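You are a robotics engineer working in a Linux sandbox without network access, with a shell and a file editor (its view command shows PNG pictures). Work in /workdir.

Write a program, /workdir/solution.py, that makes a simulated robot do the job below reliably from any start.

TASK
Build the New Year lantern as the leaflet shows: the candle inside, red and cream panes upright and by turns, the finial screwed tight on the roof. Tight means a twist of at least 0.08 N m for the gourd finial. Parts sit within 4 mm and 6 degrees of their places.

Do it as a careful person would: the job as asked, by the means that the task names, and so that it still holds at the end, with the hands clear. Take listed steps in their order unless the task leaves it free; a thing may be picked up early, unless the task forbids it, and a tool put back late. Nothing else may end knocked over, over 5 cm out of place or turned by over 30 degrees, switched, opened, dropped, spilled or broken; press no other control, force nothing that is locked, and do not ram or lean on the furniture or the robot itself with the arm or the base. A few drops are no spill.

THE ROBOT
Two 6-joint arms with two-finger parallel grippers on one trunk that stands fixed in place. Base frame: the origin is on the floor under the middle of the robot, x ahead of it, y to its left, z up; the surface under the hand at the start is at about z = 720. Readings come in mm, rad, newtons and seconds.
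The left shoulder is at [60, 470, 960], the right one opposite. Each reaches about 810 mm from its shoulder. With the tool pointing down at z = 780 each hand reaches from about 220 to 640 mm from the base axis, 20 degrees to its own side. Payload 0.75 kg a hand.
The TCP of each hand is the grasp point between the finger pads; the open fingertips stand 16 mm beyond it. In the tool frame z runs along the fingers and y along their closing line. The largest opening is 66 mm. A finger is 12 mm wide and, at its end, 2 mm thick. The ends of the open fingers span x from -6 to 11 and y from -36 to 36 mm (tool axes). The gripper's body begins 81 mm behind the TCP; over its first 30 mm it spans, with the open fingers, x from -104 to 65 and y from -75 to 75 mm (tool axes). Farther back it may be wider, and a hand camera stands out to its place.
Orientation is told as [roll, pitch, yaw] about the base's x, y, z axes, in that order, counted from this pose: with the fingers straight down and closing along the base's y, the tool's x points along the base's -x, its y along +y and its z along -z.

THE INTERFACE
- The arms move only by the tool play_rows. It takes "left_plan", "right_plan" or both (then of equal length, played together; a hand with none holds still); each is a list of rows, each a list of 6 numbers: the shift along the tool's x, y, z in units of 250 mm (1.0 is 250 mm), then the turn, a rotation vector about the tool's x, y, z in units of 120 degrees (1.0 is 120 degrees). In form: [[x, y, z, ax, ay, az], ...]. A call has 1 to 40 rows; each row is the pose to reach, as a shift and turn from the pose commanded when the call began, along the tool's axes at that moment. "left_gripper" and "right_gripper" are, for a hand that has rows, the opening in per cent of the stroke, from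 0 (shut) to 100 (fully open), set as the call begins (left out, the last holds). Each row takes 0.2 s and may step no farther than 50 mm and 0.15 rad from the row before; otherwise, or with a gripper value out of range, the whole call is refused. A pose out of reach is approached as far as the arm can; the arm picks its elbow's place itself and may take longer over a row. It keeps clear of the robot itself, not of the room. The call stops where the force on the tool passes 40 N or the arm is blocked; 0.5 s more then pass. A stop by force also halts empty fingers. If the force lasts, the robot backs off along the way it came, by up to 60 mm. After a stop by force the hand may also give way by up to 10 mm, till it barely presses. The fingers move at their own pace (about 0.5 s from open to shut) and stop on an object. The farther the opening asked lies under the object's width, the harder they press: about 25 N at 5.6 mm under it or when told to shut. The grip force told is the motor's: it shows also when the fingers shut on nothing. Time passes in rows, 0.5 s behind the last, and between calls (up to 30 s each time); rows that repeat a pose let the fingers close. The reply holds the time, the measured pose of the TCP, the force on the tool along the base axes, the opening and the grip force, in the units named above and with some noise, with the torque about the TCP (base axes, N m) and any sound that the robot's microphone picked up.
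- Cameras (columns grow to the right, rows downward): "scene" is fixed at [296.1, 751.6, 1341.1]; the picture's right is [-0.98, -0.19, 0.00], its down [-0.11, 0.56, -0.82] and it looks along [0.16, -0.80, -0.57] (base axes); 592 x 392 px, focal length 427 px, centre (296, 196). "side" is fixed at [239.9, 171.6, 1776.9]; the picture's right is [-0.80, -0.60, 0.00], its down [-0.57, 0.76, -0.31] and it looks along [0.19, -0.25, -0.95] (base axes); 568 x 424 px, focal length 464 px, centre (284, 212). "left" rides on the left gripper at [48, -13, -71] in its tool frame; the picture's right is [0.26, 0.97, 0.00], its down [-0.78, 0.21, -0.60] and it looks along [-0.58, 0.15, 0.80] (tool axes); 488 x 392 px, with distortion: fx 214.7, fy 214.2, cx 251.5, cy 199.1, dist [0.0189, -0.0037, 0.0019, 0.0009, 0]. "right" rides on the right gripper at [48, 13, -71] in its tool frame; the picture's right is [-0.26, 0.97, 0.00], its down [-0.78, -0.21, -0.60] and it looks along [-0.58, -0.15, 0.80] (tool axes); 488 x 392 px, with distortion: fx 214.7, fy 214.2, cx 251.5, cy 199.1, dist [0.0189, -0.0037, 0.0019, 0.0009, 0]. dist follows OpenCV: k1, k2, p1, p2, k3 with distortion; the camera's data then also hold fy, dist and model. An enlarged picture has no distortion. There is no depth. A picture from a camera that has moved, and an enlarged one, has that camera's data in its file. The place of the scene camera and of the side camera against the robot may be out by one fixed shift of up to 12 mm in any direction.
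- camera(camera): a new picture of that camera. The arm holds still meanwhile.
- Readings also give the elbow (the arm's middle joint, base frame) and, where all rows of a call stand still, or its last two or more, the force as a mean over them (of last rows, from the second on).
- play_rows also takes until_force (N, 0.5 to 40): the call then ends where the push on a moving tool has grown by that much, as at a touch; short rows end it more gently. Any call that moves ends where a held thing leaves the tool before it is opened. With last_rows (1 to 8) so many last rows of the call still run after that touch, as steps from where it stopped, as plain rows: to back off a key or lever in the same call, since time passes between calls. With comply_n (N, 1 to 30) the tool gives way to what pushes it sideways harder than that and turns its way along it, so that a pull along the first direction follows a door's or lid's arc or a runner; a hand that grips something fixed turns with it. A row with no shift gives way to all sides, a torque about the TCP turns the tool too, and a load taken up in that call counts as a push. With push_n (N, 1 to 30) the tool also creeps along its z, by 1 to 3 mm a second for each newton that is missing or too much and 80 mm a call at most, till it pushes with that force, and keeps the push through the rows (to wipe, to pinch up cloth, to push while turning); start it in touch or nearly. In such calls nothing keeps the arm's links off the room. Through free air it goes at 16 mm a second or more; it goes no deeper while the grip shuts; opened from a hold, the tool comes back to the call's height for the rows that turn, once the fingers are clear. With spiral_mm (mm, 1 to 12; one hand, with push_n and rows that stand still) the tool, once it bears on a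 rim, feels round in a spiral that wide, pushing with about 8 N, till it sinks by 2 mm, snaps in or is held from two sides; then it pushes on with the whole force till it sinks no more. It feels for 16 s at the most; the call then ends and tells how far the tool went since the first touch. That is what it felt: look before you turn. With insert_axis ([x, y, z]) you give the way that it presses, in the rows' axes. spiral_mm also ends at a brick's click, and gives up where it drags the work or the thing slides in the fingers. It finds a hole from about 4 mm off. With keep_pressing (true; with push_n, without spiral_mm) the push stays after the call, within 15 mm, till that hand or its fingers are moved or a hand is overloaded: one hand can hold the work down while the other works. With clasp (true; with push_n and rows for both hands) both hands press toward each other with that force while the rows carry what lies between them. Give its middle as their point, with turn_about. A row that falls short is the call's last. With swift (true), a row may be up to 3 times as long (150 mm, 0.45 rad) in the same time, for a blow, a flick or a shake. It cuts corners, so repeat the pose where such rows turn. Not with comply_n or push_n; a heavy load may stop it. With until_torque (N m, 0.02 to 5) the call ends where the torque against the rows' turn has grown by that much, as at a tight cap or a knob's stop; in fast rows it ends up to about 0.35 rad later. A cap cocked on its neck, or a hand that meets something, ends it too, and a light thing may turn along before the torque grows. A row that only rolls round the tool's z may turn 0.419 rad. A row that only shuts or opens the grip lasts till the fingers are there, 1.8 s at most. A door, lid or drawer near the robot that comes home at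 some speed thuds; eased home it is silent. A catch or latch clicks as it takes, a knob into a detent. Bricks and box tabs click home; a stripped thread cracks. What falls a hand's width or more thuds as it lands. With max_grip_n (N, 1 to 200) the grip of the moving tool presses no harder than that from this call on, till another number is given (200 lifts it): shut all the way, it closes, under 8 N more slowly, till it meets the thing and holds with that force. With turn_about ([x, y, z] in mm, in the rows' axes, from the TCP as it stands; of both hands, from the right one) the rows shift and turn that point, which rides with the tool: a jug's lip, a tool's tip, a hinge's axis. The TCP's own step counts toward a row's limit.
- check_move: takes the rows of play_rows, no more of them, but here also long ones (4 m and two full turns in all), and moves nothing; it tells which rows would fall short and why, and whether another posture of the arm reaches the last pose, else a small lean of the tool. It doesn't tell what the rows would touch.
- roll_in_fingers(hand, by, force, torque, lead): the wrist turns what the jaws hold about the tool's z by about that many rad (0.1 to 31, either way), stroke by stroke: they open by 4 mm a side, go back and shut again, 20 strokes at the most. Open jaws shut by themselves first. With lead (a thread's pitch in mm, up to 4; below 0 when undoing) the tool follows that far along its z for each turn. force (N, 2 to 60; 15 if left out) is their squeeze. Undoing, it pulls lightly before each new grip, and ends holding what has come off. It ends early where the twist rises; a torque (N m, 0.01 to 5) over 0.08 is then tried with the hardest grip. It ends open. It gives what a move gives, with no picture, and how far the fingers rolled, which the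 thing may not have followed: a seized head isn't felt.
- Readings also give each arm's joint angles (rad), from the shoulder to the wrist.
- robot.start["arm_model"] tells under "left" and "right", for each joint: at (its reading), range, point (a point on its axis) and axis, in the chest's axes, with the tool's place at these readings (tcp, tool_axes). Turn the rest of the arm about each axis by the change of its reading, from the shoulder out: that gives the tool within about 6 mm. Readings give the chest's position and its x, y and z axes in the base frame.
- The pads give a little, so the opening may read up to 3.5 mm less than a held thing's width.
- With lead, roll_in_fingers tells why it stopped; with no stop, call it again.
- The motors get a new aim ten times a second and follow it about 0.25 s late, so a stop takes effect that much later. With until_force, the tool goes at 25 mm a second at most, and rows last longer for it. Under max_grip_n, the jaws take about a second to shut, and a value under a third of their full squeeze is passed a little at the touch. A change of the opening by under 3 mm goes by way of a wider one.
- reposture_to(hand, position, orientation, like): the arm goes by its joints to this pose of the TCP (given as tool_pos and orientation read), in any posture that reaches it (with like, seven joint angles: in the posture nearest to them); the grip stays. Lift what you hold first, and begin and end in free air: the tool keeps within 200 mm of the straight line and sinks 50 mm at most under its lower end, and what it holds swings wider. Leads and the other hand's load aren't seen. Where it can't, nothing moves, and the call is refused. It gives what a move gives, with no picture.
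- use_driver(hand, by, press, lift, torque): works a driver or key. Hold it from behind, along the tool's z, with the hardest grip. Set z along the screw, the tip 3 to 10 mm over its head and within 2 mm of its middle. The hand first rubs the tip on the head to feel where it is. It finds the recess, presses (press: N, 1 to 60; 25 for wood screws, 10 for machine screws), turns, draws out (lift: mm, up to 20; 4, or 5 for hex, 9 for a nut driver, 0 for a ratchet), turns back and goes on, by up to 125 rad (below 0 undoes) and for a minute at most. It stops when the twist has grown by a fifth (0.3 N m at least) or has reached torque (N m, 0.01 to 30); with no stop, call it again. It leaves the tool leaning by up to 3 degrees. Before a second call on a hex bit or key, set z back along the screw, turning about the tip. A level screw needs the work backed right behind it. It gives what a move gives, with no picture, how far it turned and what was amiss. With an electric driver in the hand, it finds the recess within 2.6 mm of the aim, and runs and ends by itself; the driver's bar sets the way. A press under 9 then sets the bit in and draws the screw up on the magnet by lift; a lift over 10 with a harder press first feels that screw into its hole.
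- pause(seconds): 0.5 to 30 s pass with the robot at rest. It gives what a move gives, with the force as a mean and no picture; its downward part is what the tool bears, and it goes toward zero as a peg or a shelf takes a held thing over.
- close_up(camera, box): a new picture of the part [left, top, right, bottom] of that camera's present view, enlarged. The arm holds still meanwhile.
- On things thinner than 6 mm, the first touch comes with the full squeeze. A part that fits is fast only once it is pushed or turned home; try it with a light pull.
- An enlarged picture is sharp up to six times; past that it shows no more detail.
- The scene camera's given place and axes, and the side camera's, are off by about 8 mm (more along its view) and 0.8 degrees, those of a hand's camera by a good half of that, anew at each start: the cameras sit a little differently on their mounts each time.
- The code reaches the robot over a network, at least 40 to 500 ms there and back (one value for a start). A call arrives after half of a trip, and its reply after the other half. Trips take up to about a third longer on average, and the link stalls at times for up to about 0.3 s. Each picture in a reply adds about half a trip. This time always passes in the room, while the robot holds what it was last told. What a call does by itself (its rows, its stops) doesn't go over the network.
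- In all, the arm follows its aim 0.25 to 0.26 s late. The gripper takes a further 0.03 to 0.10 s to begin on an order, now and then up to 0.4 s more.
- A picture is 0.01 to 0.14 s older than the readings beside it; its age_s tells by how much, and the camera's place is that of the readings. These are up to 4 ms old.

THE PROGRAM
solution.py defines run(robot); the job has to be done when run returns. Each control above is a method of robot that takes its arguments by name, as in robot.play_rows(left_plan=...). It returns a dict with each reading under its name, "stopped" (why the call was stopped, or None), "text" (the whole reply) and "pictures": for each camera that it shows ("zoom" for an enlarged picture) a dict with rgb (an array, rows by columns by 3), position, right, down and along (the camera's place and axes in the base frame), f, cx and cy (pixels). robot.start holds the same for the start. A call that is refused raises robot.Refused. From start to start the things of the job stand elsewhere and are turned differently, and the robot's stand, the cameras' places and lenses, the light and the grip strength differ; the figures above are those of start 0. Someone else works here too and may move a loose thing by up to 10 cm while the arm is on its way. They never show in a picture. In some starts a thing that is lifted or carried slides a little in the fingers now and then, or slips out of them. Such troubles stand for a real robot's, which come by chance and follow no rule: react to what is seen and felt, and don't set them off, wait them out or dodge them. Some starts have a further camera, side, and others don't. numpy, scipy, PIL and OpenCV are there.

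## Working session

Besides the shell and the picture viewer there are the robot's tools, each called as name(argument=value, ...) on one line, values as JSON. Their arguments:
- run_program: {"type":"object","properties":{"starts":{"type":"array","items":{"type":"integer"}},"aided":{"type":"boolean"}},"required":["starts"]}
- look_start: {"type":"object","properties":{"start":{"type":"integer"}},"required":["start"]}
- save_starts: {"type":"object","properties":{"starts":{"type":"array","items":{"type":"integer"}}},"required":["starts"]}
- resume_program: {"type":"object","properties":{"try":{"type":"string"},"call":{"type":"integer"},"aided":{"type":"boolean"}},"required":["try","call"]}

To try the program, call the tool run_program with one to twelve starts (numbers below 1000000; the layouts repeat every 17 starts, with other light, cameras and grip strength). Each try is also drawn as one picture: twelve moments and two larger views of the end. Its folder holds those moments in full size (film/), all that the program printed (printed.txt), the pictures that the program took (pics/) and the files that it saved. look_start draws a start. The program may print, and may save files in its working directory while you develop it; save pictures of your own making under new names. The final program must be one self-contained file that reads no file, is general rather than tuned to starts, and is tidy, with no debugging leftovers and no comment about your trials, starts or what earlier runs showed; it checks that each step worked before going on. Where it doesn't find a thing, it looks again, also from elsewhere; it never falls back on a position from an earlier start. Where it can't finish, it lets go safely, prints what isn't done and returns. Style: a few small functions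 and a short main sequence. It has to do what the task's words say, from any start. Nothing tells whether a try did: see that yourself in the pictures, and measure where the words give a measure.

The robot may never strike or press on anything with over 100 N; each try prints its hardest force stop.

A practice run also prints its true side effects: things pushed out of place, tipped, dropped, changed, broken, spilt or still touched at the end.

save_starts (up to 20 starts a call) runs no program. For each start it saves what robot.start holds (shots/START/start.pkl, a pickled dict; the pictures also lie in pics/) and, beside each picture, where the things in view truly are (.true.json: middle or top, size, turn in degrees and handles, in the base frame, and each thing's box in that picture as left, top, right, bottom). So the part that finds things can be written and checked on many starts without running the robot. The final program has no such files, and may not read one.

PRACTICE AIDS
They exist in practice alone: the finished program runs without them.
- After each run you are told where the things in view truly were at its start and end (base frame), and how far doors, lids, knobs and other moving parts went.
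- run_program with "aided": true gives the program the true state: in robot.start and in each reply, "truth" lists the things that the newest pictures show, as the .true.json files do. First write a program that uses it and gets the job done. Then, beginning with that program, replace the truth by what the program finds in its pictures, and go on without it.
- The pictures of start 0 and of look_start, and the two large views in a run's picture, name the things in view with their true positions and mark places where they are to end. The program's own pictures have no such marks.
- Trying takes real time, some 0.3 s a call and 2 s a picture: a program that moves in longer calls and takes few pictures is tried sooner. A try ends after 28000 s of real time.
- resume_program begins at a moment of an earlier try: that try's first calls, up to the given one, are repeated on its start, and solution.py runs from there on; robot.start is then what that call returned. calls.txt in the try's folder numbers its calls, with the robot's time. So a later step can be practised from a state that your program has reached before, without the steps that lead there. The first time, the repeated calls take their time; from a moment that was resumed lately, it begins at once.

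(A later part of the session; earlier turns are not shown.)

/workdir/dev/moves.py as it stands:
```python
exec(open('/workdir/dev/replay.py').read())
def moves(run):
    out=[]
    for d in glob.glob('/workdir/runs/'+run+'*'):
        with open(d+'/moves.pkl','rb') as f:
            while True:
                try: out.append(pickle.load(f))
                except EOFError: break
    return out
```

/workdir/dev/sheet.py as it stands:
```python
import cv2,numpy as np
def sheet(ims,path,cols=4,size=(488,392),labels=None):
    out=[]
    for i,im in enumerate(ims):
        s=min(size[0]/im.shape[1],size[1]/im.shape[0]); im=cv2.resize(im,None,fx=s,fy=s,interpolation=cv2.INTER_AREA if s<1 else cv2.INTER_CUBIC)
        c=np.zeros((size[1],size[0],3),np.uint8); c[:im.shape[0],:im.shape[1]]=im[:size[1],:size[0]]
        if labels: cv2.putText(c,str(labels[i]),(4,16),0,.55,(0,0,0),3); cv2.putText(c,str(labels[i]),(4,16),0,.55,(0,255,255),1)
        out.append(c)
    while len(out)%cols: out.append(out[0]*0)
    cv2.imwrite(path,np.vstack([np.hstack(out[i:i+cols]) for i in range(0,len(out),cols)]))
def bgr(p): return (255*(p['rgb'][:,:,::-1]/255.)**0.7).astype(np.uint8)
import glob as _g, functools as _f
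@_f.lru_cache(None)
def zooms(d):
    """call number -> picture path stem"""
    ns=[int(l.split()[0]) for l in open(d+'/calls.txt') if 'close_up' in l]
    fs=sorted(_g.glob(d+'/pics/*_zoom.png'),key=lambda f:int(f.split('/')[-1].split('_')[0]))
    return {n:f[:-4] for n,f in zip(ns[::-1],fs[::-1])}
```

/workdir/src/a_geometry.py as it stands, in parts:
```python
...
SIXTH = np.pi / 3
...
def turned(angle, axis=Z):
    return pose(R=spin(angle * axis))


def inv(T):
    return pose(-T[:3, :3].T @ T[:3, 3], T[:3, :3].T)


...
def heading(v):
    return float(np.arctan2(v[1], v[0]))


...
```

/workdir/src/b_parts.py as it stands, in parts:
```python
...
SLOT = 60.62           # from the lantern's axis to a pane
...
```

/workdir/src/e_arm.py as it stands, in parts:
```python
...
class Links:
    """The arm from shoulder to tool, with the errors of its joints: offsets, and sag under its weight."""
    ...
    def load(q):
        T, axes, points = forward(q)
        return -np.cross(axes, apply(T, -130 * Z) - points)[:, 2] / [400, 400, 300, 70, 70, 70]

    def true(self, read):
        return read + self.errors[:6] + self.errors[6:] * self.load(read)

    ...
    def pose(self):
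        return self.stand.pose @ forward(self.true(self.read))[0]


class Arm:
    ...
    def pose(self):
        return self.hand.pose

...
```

View /workdir/tmp/ov.png

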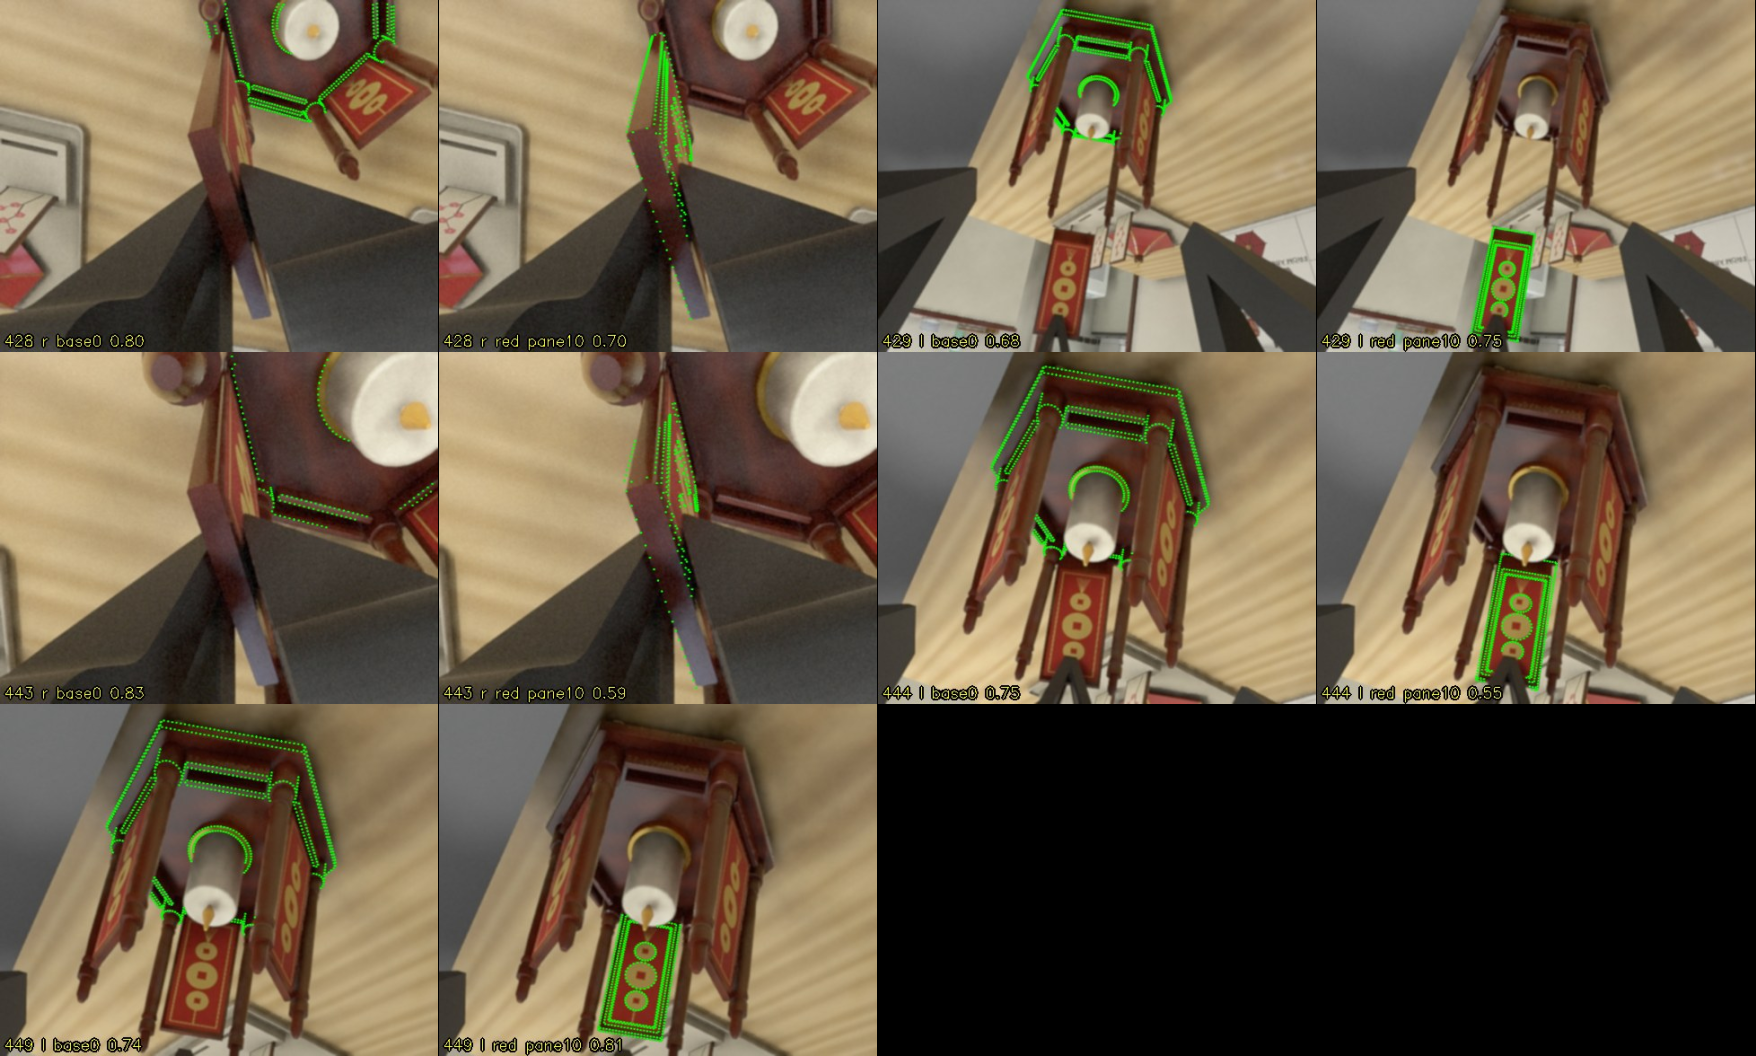

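```bash
cd /workdir; cat > tmp/an2.py <<'EOF'
exec(open('/workdir/dev/replay.py').read())
np.set_printoptions(precision=2,suppress=True,linewidth=220)
st=pickle.load(open('runs/012_start0/state_559.pkl','rb'))
for i,f in enumerate(st['frames']):
    if 'T' in f and f['parent'] is not None and i>=16 and i<=21:
        T=f['T']; k=round((heading(T[:2,3])-SIXTH/2)/SIXTH); S=turned((k+.5)*SIXTH)@pose((SLOT,0,20))
        D=inv(S)@T; z=D[:3,2]
        print(i,'foot',D[:3,3],'lean x,y deg',np.degrees(z[:2]),'at wall top',(D[:3,3]+z*14.4)[0].round(2),'centre',(D[:3,3]+z*62)[:2])
EOF
python3 tmp/an2.py; grep -n "pressed\|grip r 22\|FITTED\|TRUE.*pane" runs/012_start0/log.txt | cut -c1-170; cat dev/replay.py
```

```text
16 foot [ 0.86  0.24 -0.12] lean x,y deg [-1.06  1.2 ] at wall top 0.59 centre [-0.29  1.54]
17 foot [ 0.27 -0.09 -0.34] lean x,y deg [-2.25 -0.85] at wall top -0.3 centre [-2.17 -1.01]
18 foot [-0.4  -0.27 -0.64] lean x,y deg [ 0.92 -0.14] at wall top -0.17 centre [ 0.59 -0.43]
19 foot [ 0.13 -0.35  0.94] lean x,y deg [ 4.14 -0.62] at wall top 1.17 centre [ 4.6  -1.02]
20 foot [-0.32  0.58  0.41] lean x,y deg [-0.59  0.58] at wall top -0.47 centre [-0.96  1.2 ]
21 foot [0.16 0.28 0.24] lean x,y deg [1.07 0.1 ] at wall top 0.43 centre [1.31 0.39]
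32:[359 420 1026]   pressed True [ 0.9 -0.7  1.3] [-0.1 -0.3 -0.2] force [1.9, -4.5, 2.0]
37:[362 425 1035] FITTED post7 at [276.17  11.32 813.06] in host [35.09 60.51 21.17] off 0.1 lean 0.5
88:[391 480 1173]   pressed True [-1.1 -0.6  1.8] [-0.1  0.3  0. ] force [-3.7, -7.8, -1.5]
89:[392 481 1175]   grip r 22 width 21.8 force 0.0 moved [ 0.3 -0.1 -0.1] [ 0.   0.1 -0. ]
93:[394 484 1179] FITTED red pane9 at [306.21  -8.53 801.25] in host [52.7  30.39 19.52] off 0.2 lean 2.3
94:[394 484 1179]       TRUE red lantern pane [306.0, -13.0, 802.0] yaw 150.0 tilt 2 [740.0, 864.0]
132:[416 527 1295]   pressed True [1.1 1.  2. ] [ 0.1 -0.   0.1] force [3.3, 7.9, 6.8]
133:[417 529 1300]   grip r 22 width 21.8 force 0.0 moved [-0.8 -0.1  0.1] [ 0.2 -0.2  0.1]
137:[419 531 1308] FITTED red pane8 at [216.55 -61.22 801.91] in host [-53.3   30.52  19.82] off 0.8 lean 1.5
138:[419 531 1308]       TRUE red lantern pane [217.0, -64.0, 802.0] yaw -90.0 tilt 1 [740.0, 864.0]
180:[446 586 1509]   pressed True [0.6 5.6 0.8] [ 0.7  0.1 -0.2] force [3.5, 0.0, 7.6]
181:[447 587 1515]   grip r 22 width 21.8 force 0.2 moved [3.  1.5 0.8] [ 0.   0.5 -0.2]
185:[449 590 1521] FITTED red pane10 at [ 307.51 -112.02  801.28] in host [ -0.32 -60.24  19.3 ] off 0.5 lean 0.9
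186:[449 590 1521]       TRUE red lantern pane [306.0, -116.0, 802.0] yaw -151.0 tilt 1 [740.0, 864.0]
198:[455 602 1552]   grip r 22 width 21.8 force 0.1 moved [-0.7 -1.   0.3] [ 0.1 -0.  -0. ]
230:[474 637 1679]   pressed True [-1.8  1.7  1.8] [0.2 0.  0.2] force [0.2, 3.8, 6.6]
231:[475 639 1684]   grip r 22 width 21.8 force 0.1 moved [-0.2  0.4  0.8] [-0.2 -0.2  0. ]
235:[477 642 1693] FITTED cream pane13 at [244.9   -6.01 802.04] in host [-0.26 60.74 20.13] off 0.3 lean 1.1
236:[477 642 1693]       TRUE cream lantern pane [246.0, -9.0, 802.0] yaw -150.0 tilt 2 [740.0, 864.0]
277:[499 683 1831]   pressed True [2.8 0.1 2.2] [ 0.1 -0.4 -0.2] force [-0.7, -1.2, 3.5]
278:[500 685 1834]   grip r 22 width 21.8 force 0.0 moved [-0.3  0.1 -0. ] [-0. -0. -0.]
282:[502 688 1841] FITTED cream pane11 at [341.81 -59.61 802.41] in host [ 52.45 -30.66  20.89] off 0.4 lean 4.2
283:[502 688 1841]       TRUE cream lantern pane [342.0, -65.0, 802.0] yaw -90.0 tilt 4 [740.0, 864.0]
349:[537 738 1974]   pressed True [ 2.8 -0.1  2. ] [-0.1 -0.5 -0.2] force [5.2, 10.6, 6.0]
350:[538 740 1977]   grip r 22 width 21.8 force 0.0 moved [-0.3  0.9  0.7] [-0.  -0.1 -0.1]
354:[540 742 1980] FITTED cream pane12 at [ 248.45 -111.86  802.56] in host [-51.93 -30.65  20.41] off 0.7 lean 0.8
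355:[540 742 1980]       TRUE cream lantern pane [248.0, -115.0, 802.0] yaw -30.0 tilt 1 [740.0, 864.0]
387:[556 778 2030]   pressed True [ 0.6 -0.6  0.3] [ 0.  -0.1 -0.2] force [1.2, -2.9, 0.5]
392:[559 782 2036] FITTED crown14 at [277.79 -60.26 876.95] in host [  0.38  -1.09 148.01] off 1.1 lean 0.1
450:[589 837 2168]   pressed False [ 3.3 -1.5  4.6] [-0.4 -0.8 -0.1] force [4.3, 8.8, 9.2]
465:[597 846 2207]   pressed False [ 3.  -1.9  4.6] [-0.3 -0.7 -0. ] force [5.4, 10.8, 6.8]
480:[605 856 2247]   pressed False [ 3.  -1.4  4.5] [-0.3 -0.7 -0. ] force [3.0, 5.0, 5.6]
495:[613 865 2288]   pressed False [ 2.5 -0.9  4.5] [-0.3 -0.7  0. ] force [1.8, 1.5, 2.7]
import sys,glob,pickle,time,json
sys.path.insert(0,'/workdir/dev')
for _p in sorted(glob.glob('/workdir/src/[a-g]*.py')): exec(open(_p).read())
from sheet import *
np.set_printoptions(precision=2,suppress=True,linewidth=200)
def six(e): return '%s %s' % (e[:3].round(1), (e[3:] / DEG).round(1))
KINDS={k.name:k for k in (BASE,CANDLE,POST,RED,CREAM,CROWN,ROOF,FINIAL)}
def shape_of(tag):
    if tag=='rack': return RACK
    if isinstance(tag,tuple): return gripper_shape(*tag[1:])
    return KINDS[tag].shape
def fits(run):
    d=glob.glob('/workdir/runs/'+run+'*')[0]; out=[]
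    with open(d+'/fits.pkl','rb') as f:
        while True:
            try: r=pickle.load(f)
            except EOFError: break
            r['dir']=d; r['kind']=next((k for n,k in KINDS.items() if n in r['tag']),None); r['bl']=[(shape_of(t),T,g) for t,T,g in r['bl']]; out.append(r)
    return out
def picture(r):
    f=zooms(r['dir'])[r['n']]; p=json.load(open(f+'.json')); p['rgb']=cv2.imread(f+'.png')[:,:,::-1]; return p
def draw(p,v,items,scale=1,rad=9):
    im=cv2.resize(bgr(p),None,fx=scale,fy=scale,interpolation=cv2.INTER_CUBIC)
    for n,(shape,T,bl) in enumerate(items):
        for q in (Outline(v,shape,T,bl).uv+.5)*scale-.5: cv2.circle(im,(int(q[0]*16),int(q[1]*16)),rad,[(0,255,0),(255,255,0),(255,0,255)][n%3],-1,cv2.LINE_AA,4)
    return im
```

```bash
cd /workdir; ls runs/011_start0/moves.pkl runs/010*/moves.pkl 2>&1; cat > tmp/an3.py <<'EOF'
exec(open('/workdir/dev/moves.py').read())
np.set_printoptions(precision=1,suppress=True,linewidth=220)
M=[m for m in moves('012') if not (m['side']=='right' and (431<=m['n']<=445 or m['n'] in(588,596,604,612,390,415,473,498,536,540))) and m['n'] not in (358,555) and m['path'][-1][2]>0.45]
H=np.array([0,1,1,0,0,0])
for j in 1,2,4,3,0:
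  print('joint',j)
  rows=[]
  for m in M:
    last=m['q0'][j]; way=0; leads=[]
    for q in m['path']:
        if abs(q[j]-last)>5e-4: way=np.sign(q[j]-last); last=q[j]
        L=Links.load(q)[j]; leads.append(-m['sag'][j]*L+way*m['play'][j]*(L if H[j] else 1))
    p=np.r_[m['q0'][j],m['path'][:,j]]*1e3
    lag=(m['q1'][j]-m['path'][-1][j]-leads[-1])*1e3
    rows.append((m['side'][0],way,p[-1]-p[0],len(m['path']),p[-1]-p[-2],p[-2]-p[-3],lag,L,m['n']))
  for side in 'rl':
    for w in 1,-1:
        R=[r for r in rows if r[0]==side and r[1]==w]
        R.sort(key=lambda r:abs(r[4]+r[5]))
        print(' ',side,w,'n',len(R),'lag mean %.1f sd %.1f'%(np.mean([r[6] for r in R]),np.std([r[6] for r in R])))
        if side=='r' and j in(1,2,4): print('    ',' | '.join('%.0f/%d v%.0f,%.0f: %.1f'%(r[2],r[3],r[5],r[4],r[6]) for r in R))
EOF
python3 tmp/an3.py; cat dev/x_rows.py; cat dev/x_motion.py
```

```text
ls: cannot access 'runs/011_start0/moves.pkl': No such file or directory
ls: cannot access 'runs/010*/moves.pkl': No such file or directory
joint 1
  r 1 n 56 lag mean 2.4 sd 3.5
     315/43 v0,0: 12.1 | -6/35 v0,0: 3.6 | 328/31 v0,0: -0.7 | 1/2 v0,0: 5.8 | 1/2 v0,0: 1.1 | 1/2 v0,0: 14.9 | 48/20 v1,0: 0.2 | 2/2 v1,1: 4.3 | 2/2 v1,1: 5.9 | 2/2 v1,1: 3.4 | 2/2 v1,1: 4.4 | 2/2 v1,1: 0.8 | 80/21 v2,1: 6.0 | 2/2 v1,1: 2.2 | 9/6 v2,1: 6.1 | 9/6 v2,1: 2.6 | 3/2 v1,1: 5.5 | 3/2 v1,1: 0.1 | 3/2 v1,1: -2.0 | 10/6 v2,1: 4.0 | 9/5 v2,1: 2.0 | 12/6 v2,1: 1.0 | 16/20 v2,1: 4.2 | 3/2 v2,2: 4.8 | 67/20 v3,1: 3.1 | 16/6 v3,1: -1.8 | 108/21 v3,1: 3.2 | 100/20 v3,1: 2.2 | 116/21 v4,1: 3.9 | 5/2 v2,3: 3.2 | 20/6 v4,1: 4.3 | 131/21 v4,1: -3.3 | 15/5 v4,2: -1.0 | 6/2 v3,3: 0.6 | 6/2 v3,3: 2.1 | 24/6 v4,2: 1.4 | 11/3 v5,3: 4.1 | 12/3 v6,3: 3.5 | 38/7 v6,3: 3.6 | 23/5 v6,3: 2.2 | 52/8 v7,3: 5.5 |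 56/8 v7,3: 1.9 | 13/3 v6,3: 6.1 | 63/8 v8,3: 3.8 | 11/2 v5,6: -0.3 | 16/3 v7,4: 0.5 | 85/8 v10,4: 1.6 | 89/8 v11,4: -0.6 | 1681/36 v11,4: 0.7 | 74/7 v11,4: -4.8 | 99/34 v15,7: -2.0 | 945/21 v18,6: -2.5 | -402/43 v20,9: -5.5 | 712/16 v23,8: 2.4 | -162/24 v22,11: 6.2 | -264/35 v27,13: -0.2
  r -1 n 33 lag mean 40.0 sd 5.0
     -185/34 v0,0: 41.1 | -229/30 v0,0: 32.0 | -428/31 v0,0: 38.7 | -1/2 v-0,-0: 41.7 | -1/2 v-1,-1: 31.4 | -2/2 v-1,-1: 33.2 | -12/5 v-3,-1: 41.0 | -13/5 v-3,-1: 41.8 | -4/2 v-2,-2: 35.2 | -15/5 v-3,-1: 41.7 | -15/5 v-3,-1: 41.4 | -6/2 v-3,-3: 45.7 | -49/8 v-5,-2: 42.2 | -7/2 v-3,-3: 43.9 | -41/7 v-5,-2: 42.9 | -11/3 v-5,-3: 44.2 | -59/8 v-6,-2: 44.5 | -61/8 v-6,-2: 40.3 | -9/2 v-5,-5: 53.1 | -66/8 v-7,-3: 36.3 | -67/8 v-7,-3: 51.4 | -67/8 v-7,-3: 40.6 | -69/8 v-7,-3: 40.9 | -71/8 v-7,-3: 39.3 | -74/8 v-8,-3: 38.9 | -76/8 v-8,-3: 37.6 | -83/8 v-9,-3: 35.6 | -65/7 v-9,-3: 32.7 | -87/8 v-9,-3: 34.4 | -29/4 v-10,-4: 42.8 | -31/4 v-11,-5: 40.9 | -27/3 v-13,-7: 42.2 | -674/15 v-24,-9: 31.4
  l 1 n 9 lag mean 3.5 sd 2.2
  l -1 n 8 lag mean 39.8 sd 11.0
joint 2
  r 1 n 50 lag mean 0.9 sd 4.3
     -156/34 v0,0: -2.4 | -111/30 v0,0: 2.0 | 266/31 v0,0: 5.5 | 1/2 v1,1: 1.5 | 7/6 v1,1: -0.8 | 2/2 v1,1: 3.9 | 6/5 v1,1: 2.0 | 9/6 v2,1: -2.0 | 28/8 v2,1: 2.1 | 13/6 v2,1: -6.8 | 35/8 v3,1: 3.2 | 261/21 v3,1: 6.3 | 269/21 v3,1: -2.9 | 18/6 v3,1: 8.0 | 5/2 v2,2: 17.1 | 276/21 v3,1: -1.7 | 270/20 v4,1: -0.3 | 5/2 v2,2: 9.6 | 5/2 v2,2: 5.3 | 7/3 v3,2: 4.1 | 311/20 v4,1: 0.0 | 44/8 v4,1: 2.8 | 16/5 v4,2: 4.3 | 6/2 v3,3: -1.8 | 24/6 v4,2: -3.9 | 25/6 v4,2: -0.5 | 396/20 v5,2: -1.1 | 9/3 v4,2: -4.0 | 28/6 v5,2: 1.6 | 44/7 v5,2: 3.4 | 12/3 v6,3: -2.8 | 67/8 v7,2: -1.3 | 72/8 v7,3: -2.5 | 11/2 v5,5: -1.4 | 15/3 v7,4: -1.1 | 17/3 v8,4: 1.0 | 19/3 v9,5: 3.8 | 15/2 v8,8: 0.4 | 15/2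 v8,8: -4.5 | 88/7 v12,4: -2.6 | 25/3 v12,6: -0.2 | 19/2 v9,9: 7.8 | 64/5 v15,6: -1.4 | 21/2 v11,11: -1.7 | 30/3 v14,8: -0.2 | -109/34 v19,7: 2.8 | 730/43 v19,8: 3.5 | 626/15 v22,8: -2.0 | 449/35 v26,11: -1.2 | 326/24 v26,11: -7.1
  r -1 n 46 lag mean 14.1 sd 4.5
     -969/43 v0,0: 8.5 | -438/35 v0,0: 15.1 | -955/31 v0,0: 24.0 | -1/2 v-0,-0: 13.7 | -1/2 v-0,-0: 12.6 | -1/2 v-1,-1: 12.4 | -1/2 v-1,-1: 9.4 | -1/2 v-1,-1: 13.1 | -66/21 v-1,-0: 12.6 | -4/4 v-1,-1: 12.1 | -2/2 v-1,-1: 14.0 | -4/2 v-2,-2: 8.1 | -4/2 v-2,-2: 18.5 | -4/2 v-2,-2: 8.4 | -5/2 v-2,-2: 11.1 | -5/2 v-2,-2: 14.2 | -10/4 v-4,-2: 15.2 | -6/2 v-3,-3: 10.0 | -7/2 v-3,-3: -4.2 | -7/2 v-3,-3: 13.4 | -34/8 v-5,-2: 16.3 | -7/2 v-4,-4: 10.6 | -8/2 v-4,-4: 15.9 | -47/8 v-6,-2: 10.3 | -48/8 v-6,-3: 16.7 | -51/8 v-7,-3: 16.5 | -51/8 v-7,-3: 11.1 | -51/8 v-7,-3: 10.5 | -51/8 v-7,-3: 16.3 | -51/8 v-7,-3: 17.0 | -54/8 v-7,-3: 11.9 | -54/8 v-7,-3: 15.3 | -10/2 v-5,-5: 11.4 | -56/8 v-7,-3: 20.6 | -58/8 v-8,-3: 17.5 | -51/7 v-8,-3: 15.1 | -1390/36 v-9,-3: 15.9 | -62/7 v-10,-4: 17.8 | -520/20 v-11,-4: 14.8 | -17/2 v-8,-9: 20.8 | -48/5 v-12,-5: 14.6 | -49/5 v-12,-5: 18.1 | -51/5 v-13,-6: 14.7 | -52/5 v-13,-6: 20.9 | -819/21 v-15,-5: 19.7 | -716/16 v-23,-8: 18.2
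  l 1 n 9 lag mean -0.3 sd 3.6
  l -1 n 8 lag mean 10.7 sd 3.1
joint 4
  r 1 n 38 lag mean -3.8 sd 3.1
     691/43 v0,0: -2.6 | 434/35 v0,0: -1.7 | 694/31 v0,0: -12.5 | 1/4 v0,0: -5.1 | 1/2 v0,0: -8.0 | 1/2 v0,0: -2.1 | 1/2 v0,0: -3.4 | 2/2 v1,1: -10.1 | 2/2 v1,1: -1.0 | 2/2 v1,1: -5.3 | 2/2 v1,1: -0.3 | 289/36 v2,1: -1.4 | 3/2 v2,2: -9.2 | 4/2 v2,2: -2.6 | 5/2 v2,2: -5.7 | 6/2 v3,3: -3.3 | 7/2 v4,4: -3.2 | 473/21 v9,3: -2.4 | 529/20 v11,4: -3.2 | 361/16 v11,4: -4.1 | 101/8 v12,5: -6.8 | 107/8 v13,5: -1.4 | 112/8 v13,5: -7.5 | 114/8 v13,5: 0.4 | 115/8 v13,5: -0.8 | 118/8 v14,5: -6.1 | 119/8 v14,5: -6.1 | 122/8 v14,5: -5.1 | 123/8 v14,5: -1.7 | 126/8 v15,6: -7.4 | 103/7 v15,6: -5.5 | 134/8 v15,6: -2.6 | 138/8 v16,6: 1.7 | 116/7 v17,7: -2.8 | 76/5 v19,8: -0.3 | 77/5 v19,8: -2.7 | 77/5 v19,8: 0.5 | 80/5 v20,8: -4.8
  r -1 n 56 lag mean 3.3 sd 3.2
     275/34 v0,0: 4.1 | 389/30 v0,0: 2.8 | 161/31 v0,0: 1.5 | -1/2 v-1,-1: -0.3 | -1/2 v-1,-1: -1.2 | -2/2 v-1,-1: 1.9 | -2/2 v-1,-1: -0.5 | -98/21 v-2,-1: 3.6 | -3/2 v-1,-1: 0.8 | -4/2 v-2,-2: 4.9 | -4/2 v-2,-2: 7.6 | -5/2 v-2,-2: 4.9 | -5/2 v-3,-3: 1.2 | -131/15 v-5,-2: 4.0 | -27/6 v-5,-2: -1.6 | -28/6 v-5,-2: 2.7 | -21/5 v-5,-2: 4.1 | -29/6 v-5,-2: 6.6 | -8/2 v-4,-4: 4.9 | -32/6 v-6,-2: 7.8 | -8/2 v-4,-4: 1.4 | -33/6 v-6,-2: 8.0 | -25/5 v-6,-3: 8.7 | -384/21 v-7,-2: 2.8 | -385/21 v-7,-2: 7.2 | -36/6 v-7,-3: 5.4 | -36/6 v-7,-3: 8.3 | -377/20 v-7,-2: 2.7 | -9/2 v-5,-5: -6.4 | -370/20 v-7,-2: 4.5 | -411/20 v-7,-2: 5.3 | -393/21 v-7,-2: 0.2 | -11/2 v-5,-5: -2.6 | -14/2 v-7,-7: 4.1 | -97/8 v-10,-4: 1.9 | -21/3 v-10,-5: 4.4 | -21/3 v-10,-5: -1.1 | -22/3 v-11,-6: 3.3 | -22/3 v-11,-6: 6.5 | -24/3 v-11,-6: 7.8 | -127/8 v-14,-5: -1.8 | -136/8 v-15,-6: 4.1 | -21/2 v-11,-11: 3.3 | -139/8 v-15,-6: 3.3 | -145/8 v-16,-6: 4.5 | -33/3 v-16,-8: 7.3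 | -141/7 v-20,-8: 2.0 | -41/3 v-20,-11: 4.8 | -164/7 v-23,-9: 4.2 | -44/3 v-21,-11: 4.8 | -37/2 v-18,-18: -5.3 | -137/5 v-34,-14: 3.2 | 76/34 v-34,-14: 2.1 | -355/43 v-39,-16: 5.3 | -196/24 v-49,-22: 6.6 | -72/35 v-52,-24: 5.1
  l 1 n 7 lag mean -1.7 sd 4.7
  l -1 n 10 lag mean 5.6 sd 2.6
joint 3
  r 1 n 45 lag mean -3.0 sd 1.6
  r -1 n 31 lag mean 1.8 sd 1.7
  l 1 n 7 lag mean -2.7 sd 2.9
  l -1 n 10 lag mean 3.2 sd 2.5
joint 0
  r 1 n 19 lag mean -1.2 sd 1.6
  r -1 n 45 lag mean 3.0 sd 1.0
  l 1 n 7 lag mean -2.0 sd 2.0
  l -1 n 6 lag mean 3.2 sd 1.0

import pickle,time
np.set_printoptions(precision=2,suppress=True,linewidth=200)
def run(robot):
    known=Filter(); a=Arm(robot,known,'right'); f=open('out.txt','w')
    a.anchor(); T=a.radial(np.array([350,-470,900.]),0); a.follow(a.arc(a.pose,T)); a.take(robot.pause(seconds=6))
    q0=a.links.read.copy(); j0=np.array(a.reply['right_joint angles'])[[0,1,3,4,5,6]]
    def row(r,tag,n=1):
        a.take(robot.play_rows(right_plan=[list(map(float,r))]*n))
        print(tag,a.reply['clock'],(a.links.read-q0)*1e3,(np.array(a.reply['right_joint angles'])[[0,1,3,4,5,6]]-j0)*1e3,a.reply['right_ft_force'],file=f)
    for i in range(8): row([0]*6,'zero')
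    for i in range(20): row([0,0,0,0,0,.0004],'roll .84')
    for i in range(4): row([0]*6,'zero')
    for i in range(20): row([0,0,0,0,0,-.0004],'roll -.84')
    for i in range(16): row([0,.0014,0,0,0,0],'y .35')
    for i in range(4): row([0]*6,'zero')
    for i in range(6): row([0,0,0,0,0,.01*(-1)**i],'roll 21')
    for i in range(6): row([0,.04*(-1)**i,0,0,0,0],'y 10')

import pickle,time
np.set_printoptions(precision=2,suppress=True,linewidth=200)
def run(robot):
    T00=time.time()
    known=Filter(); arms=[Arm(robot,known,s) for s in ('left','right')]; D=[]; P=[]
    rng=np.random.default_rng(1)
    def log(a,T,tag):
        q=a.links.read.copy(); c=inverse(inv(a.shoulder)@a.command); e=between(T,a.pose)
        D.append(dict(side=a.side,tag=tag,q=q,c=c,want=a.joints(T),t=a.reply['clock'],sag=a.sag.copy(),play=a.play.copy()))
        print(a.side,tag,a.reply['clock'],'err',e[:3],e[3:]/DEG,'miss',(q-a.joints(T))*1e3,a.reply['stopped'] or '')
    def shot(a,box=(0,0,488,392)):
        r=robot.close_up(camera=a.side,box=list(box)); P.append(dict(side=a.side,pic=r['pictures']['zoom'],truth=r.get('truth'),mount=a.mount))
    for a in arms:
        T=a.pose; a.anchor(); log(a,T,'anchor'); 
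        for p,tilt in (((330,330*a.sign,980),25),((480,340*a.sign,960),25),((330,150*a.sign,980),30),((230,200*a.sign,960),10)):
            T=a.radial(np.array(p,float),tilt*DEG); t=time.time(); a.follow(a.arc(a.pose,T)); log(a,T,'arc'); shot(a); print(time.time()-t)
        if MOTION:
          for p in ((310,-60,900),):
            T0=a.radial(np.array(p,float),(25 if a.sign>0 else 0)*DEG); a.follow(a.arc(a.pose,raised(T0,30))); log(a,raised(T0,30),'arc')
            a.glide(T0); log(a,T0,'down')
            for k in range(3):
                T=pose(rng.normal(0,1.5,3))@T0
                for j in range(2): a.glide(T); log(a,T,'small%d'%j)
                robot.pause(seconds=1.0); a.take(robot.pause(seconds=0.5)); log(a,T,'wait')
                T=raised(T,-6); a.glide(T,2); log(a,T,'-6')
                T=raised(T,26); a.glide(T); log(a,T,'+26')
                T=raised(T,-20); a.glide(T); log(a,T,'-20')
          a.follow(a.arc(a.pose,a.radial(np.array([250,330*a.sign,980.]))))
    print('real',T00,time.time())
    pickle.dump((D,P),open('log.pkl','wb'))
MOTION=True
```

```bash
cd /workdir; cat > tmp/an4.py <<'EOF'
import pickle,glob,numpy as np
np.set_printoptions(precision=1,suppress=True,linewidth=220)
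for d in sorted(glob.glob('runs/01[01]*')):
    fs=sorted(glob.glob(d+'/state_*.pkl'),key=lambda f:int(f.split('_')[-1][:-4]))
    for f in fs[-6:]:
        st=pickle.load(open(f,'rb')); print(f,*[(a['sag'][1:3]*1e3,a['play'][1:3]*1e3) for a in st['arms']])
EOF
python3 tmp/an4.py; python3 - <<'EOF'
import json,glob
for t in json.load(open('/workdir/shots/0/pics/000_scene.true.json'))['things']: print(t)
EOF
```

```text
runs/011_start0/state_116.pkl (array([21.3,  6.5]), array([16.9,  6.6])) (array([21.4,  6.3]), array([16.2,  9.3]))
runs/011_start0/state_157.pkl (array([19.6,  9.7]), array([17.7,  3.4])) (array([21.4,  6.3]), array([16.2,  9.3]))
runs/011_start0/state_199.pkl (array([18.2,  9.8]), array([16.2,  6.7])) (array([21.4,  6.3]), array([16.2,  9.3]))
runs/011_start0/state_247.pkl (array([21. ,  8.5]), array([18.1,  6.5])) (array([21.4,  6.3]), array([16.2,  9.3]))
runs/011_start0/state_299.pkl (array([20.6,  6.4]), array([18. ,  3.3])) (array([21.4,  6.3]), array([16.2,  9.3]))
runs/011_start0/state_341.pkl (array([21.3,  5.9]), array([17.9,  5.6])) (array([21.4,  6.3]), array([16.2,  9.3]))
runs/011_start5/state_113.pkl (array([20.9,  6.9]), array([15. ,  8.3])) (array([24.2,  6.3]), array([16.4,  8. ]))
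runs/011_start5/state_140.pkl (array([18.3, 10. ]), array([16.5,  6.9])) (array([24.2,  6.3]), array([16.4,  8. ]))
runs/011_start5/state_172.pkl (array([21. ,  6.2]), array([14. ,  7.9])) (array([24.2,  6.3]), array([16.4,  8. ]))
runs/011_start5/state_200.pkl (array([21. ,  4.7]), array([15.8,  7.1])) (array([24.2,  6.3]), array([16.4,  8. ]))
runs/011_start5/state_249.pkl (array([20.1,  6.3]), array([17.2,  4.9])) (array([24.2,  6.3]), array([16.4,  8. ]))
runs/011_start5/state_281.pkl (array([21.2,  4.9]), array([15.3,  8.6])) (array([24.2,  6.3]), array([16.4,  8. ]))
{'name': 'lantern base', 'centre': [535.0, -50.0, 739.0], 'size': [172.0, 149.0, 38.0], 'yaw': -90.0, 'tilt': 0, 'foot_top_z': [720.0, 758.0], 'box': [224, 179, 295, 230]}
{'name': 'lantern post', 'centre': [450.0, 365.0, 798.0], 'size': [13.0, 13.0, 144.0], 'yaw': -90.0, 'tilt': 0, 'foot_top_z': [726.0, 870.0], 'box': [234, 306, 248, 366]}
{'name': 'lantern post', 'centre': [450.0, 325.0, 798.0], 'size': [13.0, 13.0, 144.0], 'yaw': -90.0, 'tilt': 0, 'foot_top_z': [726.0, 870.0], 'box': [242, 285, 255, 344]}
{'name': 'lantern post', 'centre': [450.0, 285.0, 798.0], 'size': [13.0, 13.0, 144.0], 'yaw': -90.0, 'tilt': 0, 'foot_top_z': [726.0, 870.0], 'box': [250, 266, 261, 324]}
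{'name': 'lantern post', 'centre': [450.0, 245.0, 798.0], 'size': [13.0, 13.0, 144.0], 'yaw': -90.0, 'tilt': 0, 'foot_top_z': [726.0, 870.0], 'box': [257, 249, 267, 306]}
{'name': 'lantern post', 'centre': [450.0, 205.0, 798.0], 'size': [13.0, 13.0, 144.0], 'yaw': -90.0, 'tilt': 0, 'foot_top_z': [726.0, 870.0], 'box': [263, 233, 272, 289]}
{'name': 'lantern post', 'centre': [450.0, 165.0, 798.0], 'size': [13.0, 13.0, 144.0], 'yaw': -90.0, 'tilt': 0, 'foot_top_z': [726.0, 870.0], 'box': [269, 219, 277, 274]}
{'name': 'lantern crown', 'centre': [605.0, 295.0, 742.0], 'size': [186.0, 164.0, 18.0], 'yaw': -90.0, 'tilt': 0, 'foot_top_z': [733.0, 751.0], 'box': [112, 271, 222, 357]}
{'name': 'battery candle', 'centre': [520.0, 170.0, 761.0], 'size': [38.0, 38.0, 73.0], 'yaw': -90.0, 'tilt': 0, 'foot_top_z': [725.0, 798.0], 'box': [227, 246, 249, 281]}
{'name': 'red lantern pane', 'centre': [442.0, -283.0, 787.0], 'size': [50.0, 5.0, 124.0], 'yaw': -90.0, 'tilt': 3, 'foot_top_z': [725.0, 849.0], 'box': [311, 119, 320, 164]}
{'name': 'cream lantern pane', 'centre': [442.0, -447.0, 787.0], 'size': [50.0, 5.0, 124.0], 'yaw': -90.0, 'tilt': 3, 'foot_top_z': [725.0, 849.0], 'box': [321, 113, 325, 137]}
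{'name': 'red lantern pane', 'centre': [442.0, -365.0, 787.0], 'size': [50.0, 5.0, 124.0], 'yaw': -90.0, 'tilt': 3, 'foot_top_z': [725.0, 849.0], 'box': [317, 109, 323, 149]}
{'name': 'cream lantern pane', 'centre': [495.0, -283.0, 787.0], 'size': [50.0, 5.0, 124.0], 'yaw': -90.0, 'tilt': 3, 'foot_top_z': [725.0, 849.0], 'box': [292, 117, 300, 162]}
{'name': 'red lantern pane', 'centre': [501.0, -447.0, 787.0], 'size': [50.0, 5.0, 124.0], 'yaw': -90.0, 'tilt': 3, 'foot_top_z': [725.0, 849.0], 'box': [301, 94, 307, 135]}
{'name': 'cream lantern pane', 'centre': [495.0, -365.0, 787.0], 'size': [50.0, 5.0, 124.0], 'yaw': -90.0, 'tilt': 3, 'foot_top_z': [725.0, 849.0], 'box': [298, 105, 305, 148]}
{'name': 'lantern roof', 'centre': [616.0, -365.0, 765.0], 'size': [176.0, 152.0, 81.0], 'yaw': -90.0, 'tilt': 0, 'foot_top_z': [725.0, 806.0], 'box': [233, 119, 290, 155]}
```

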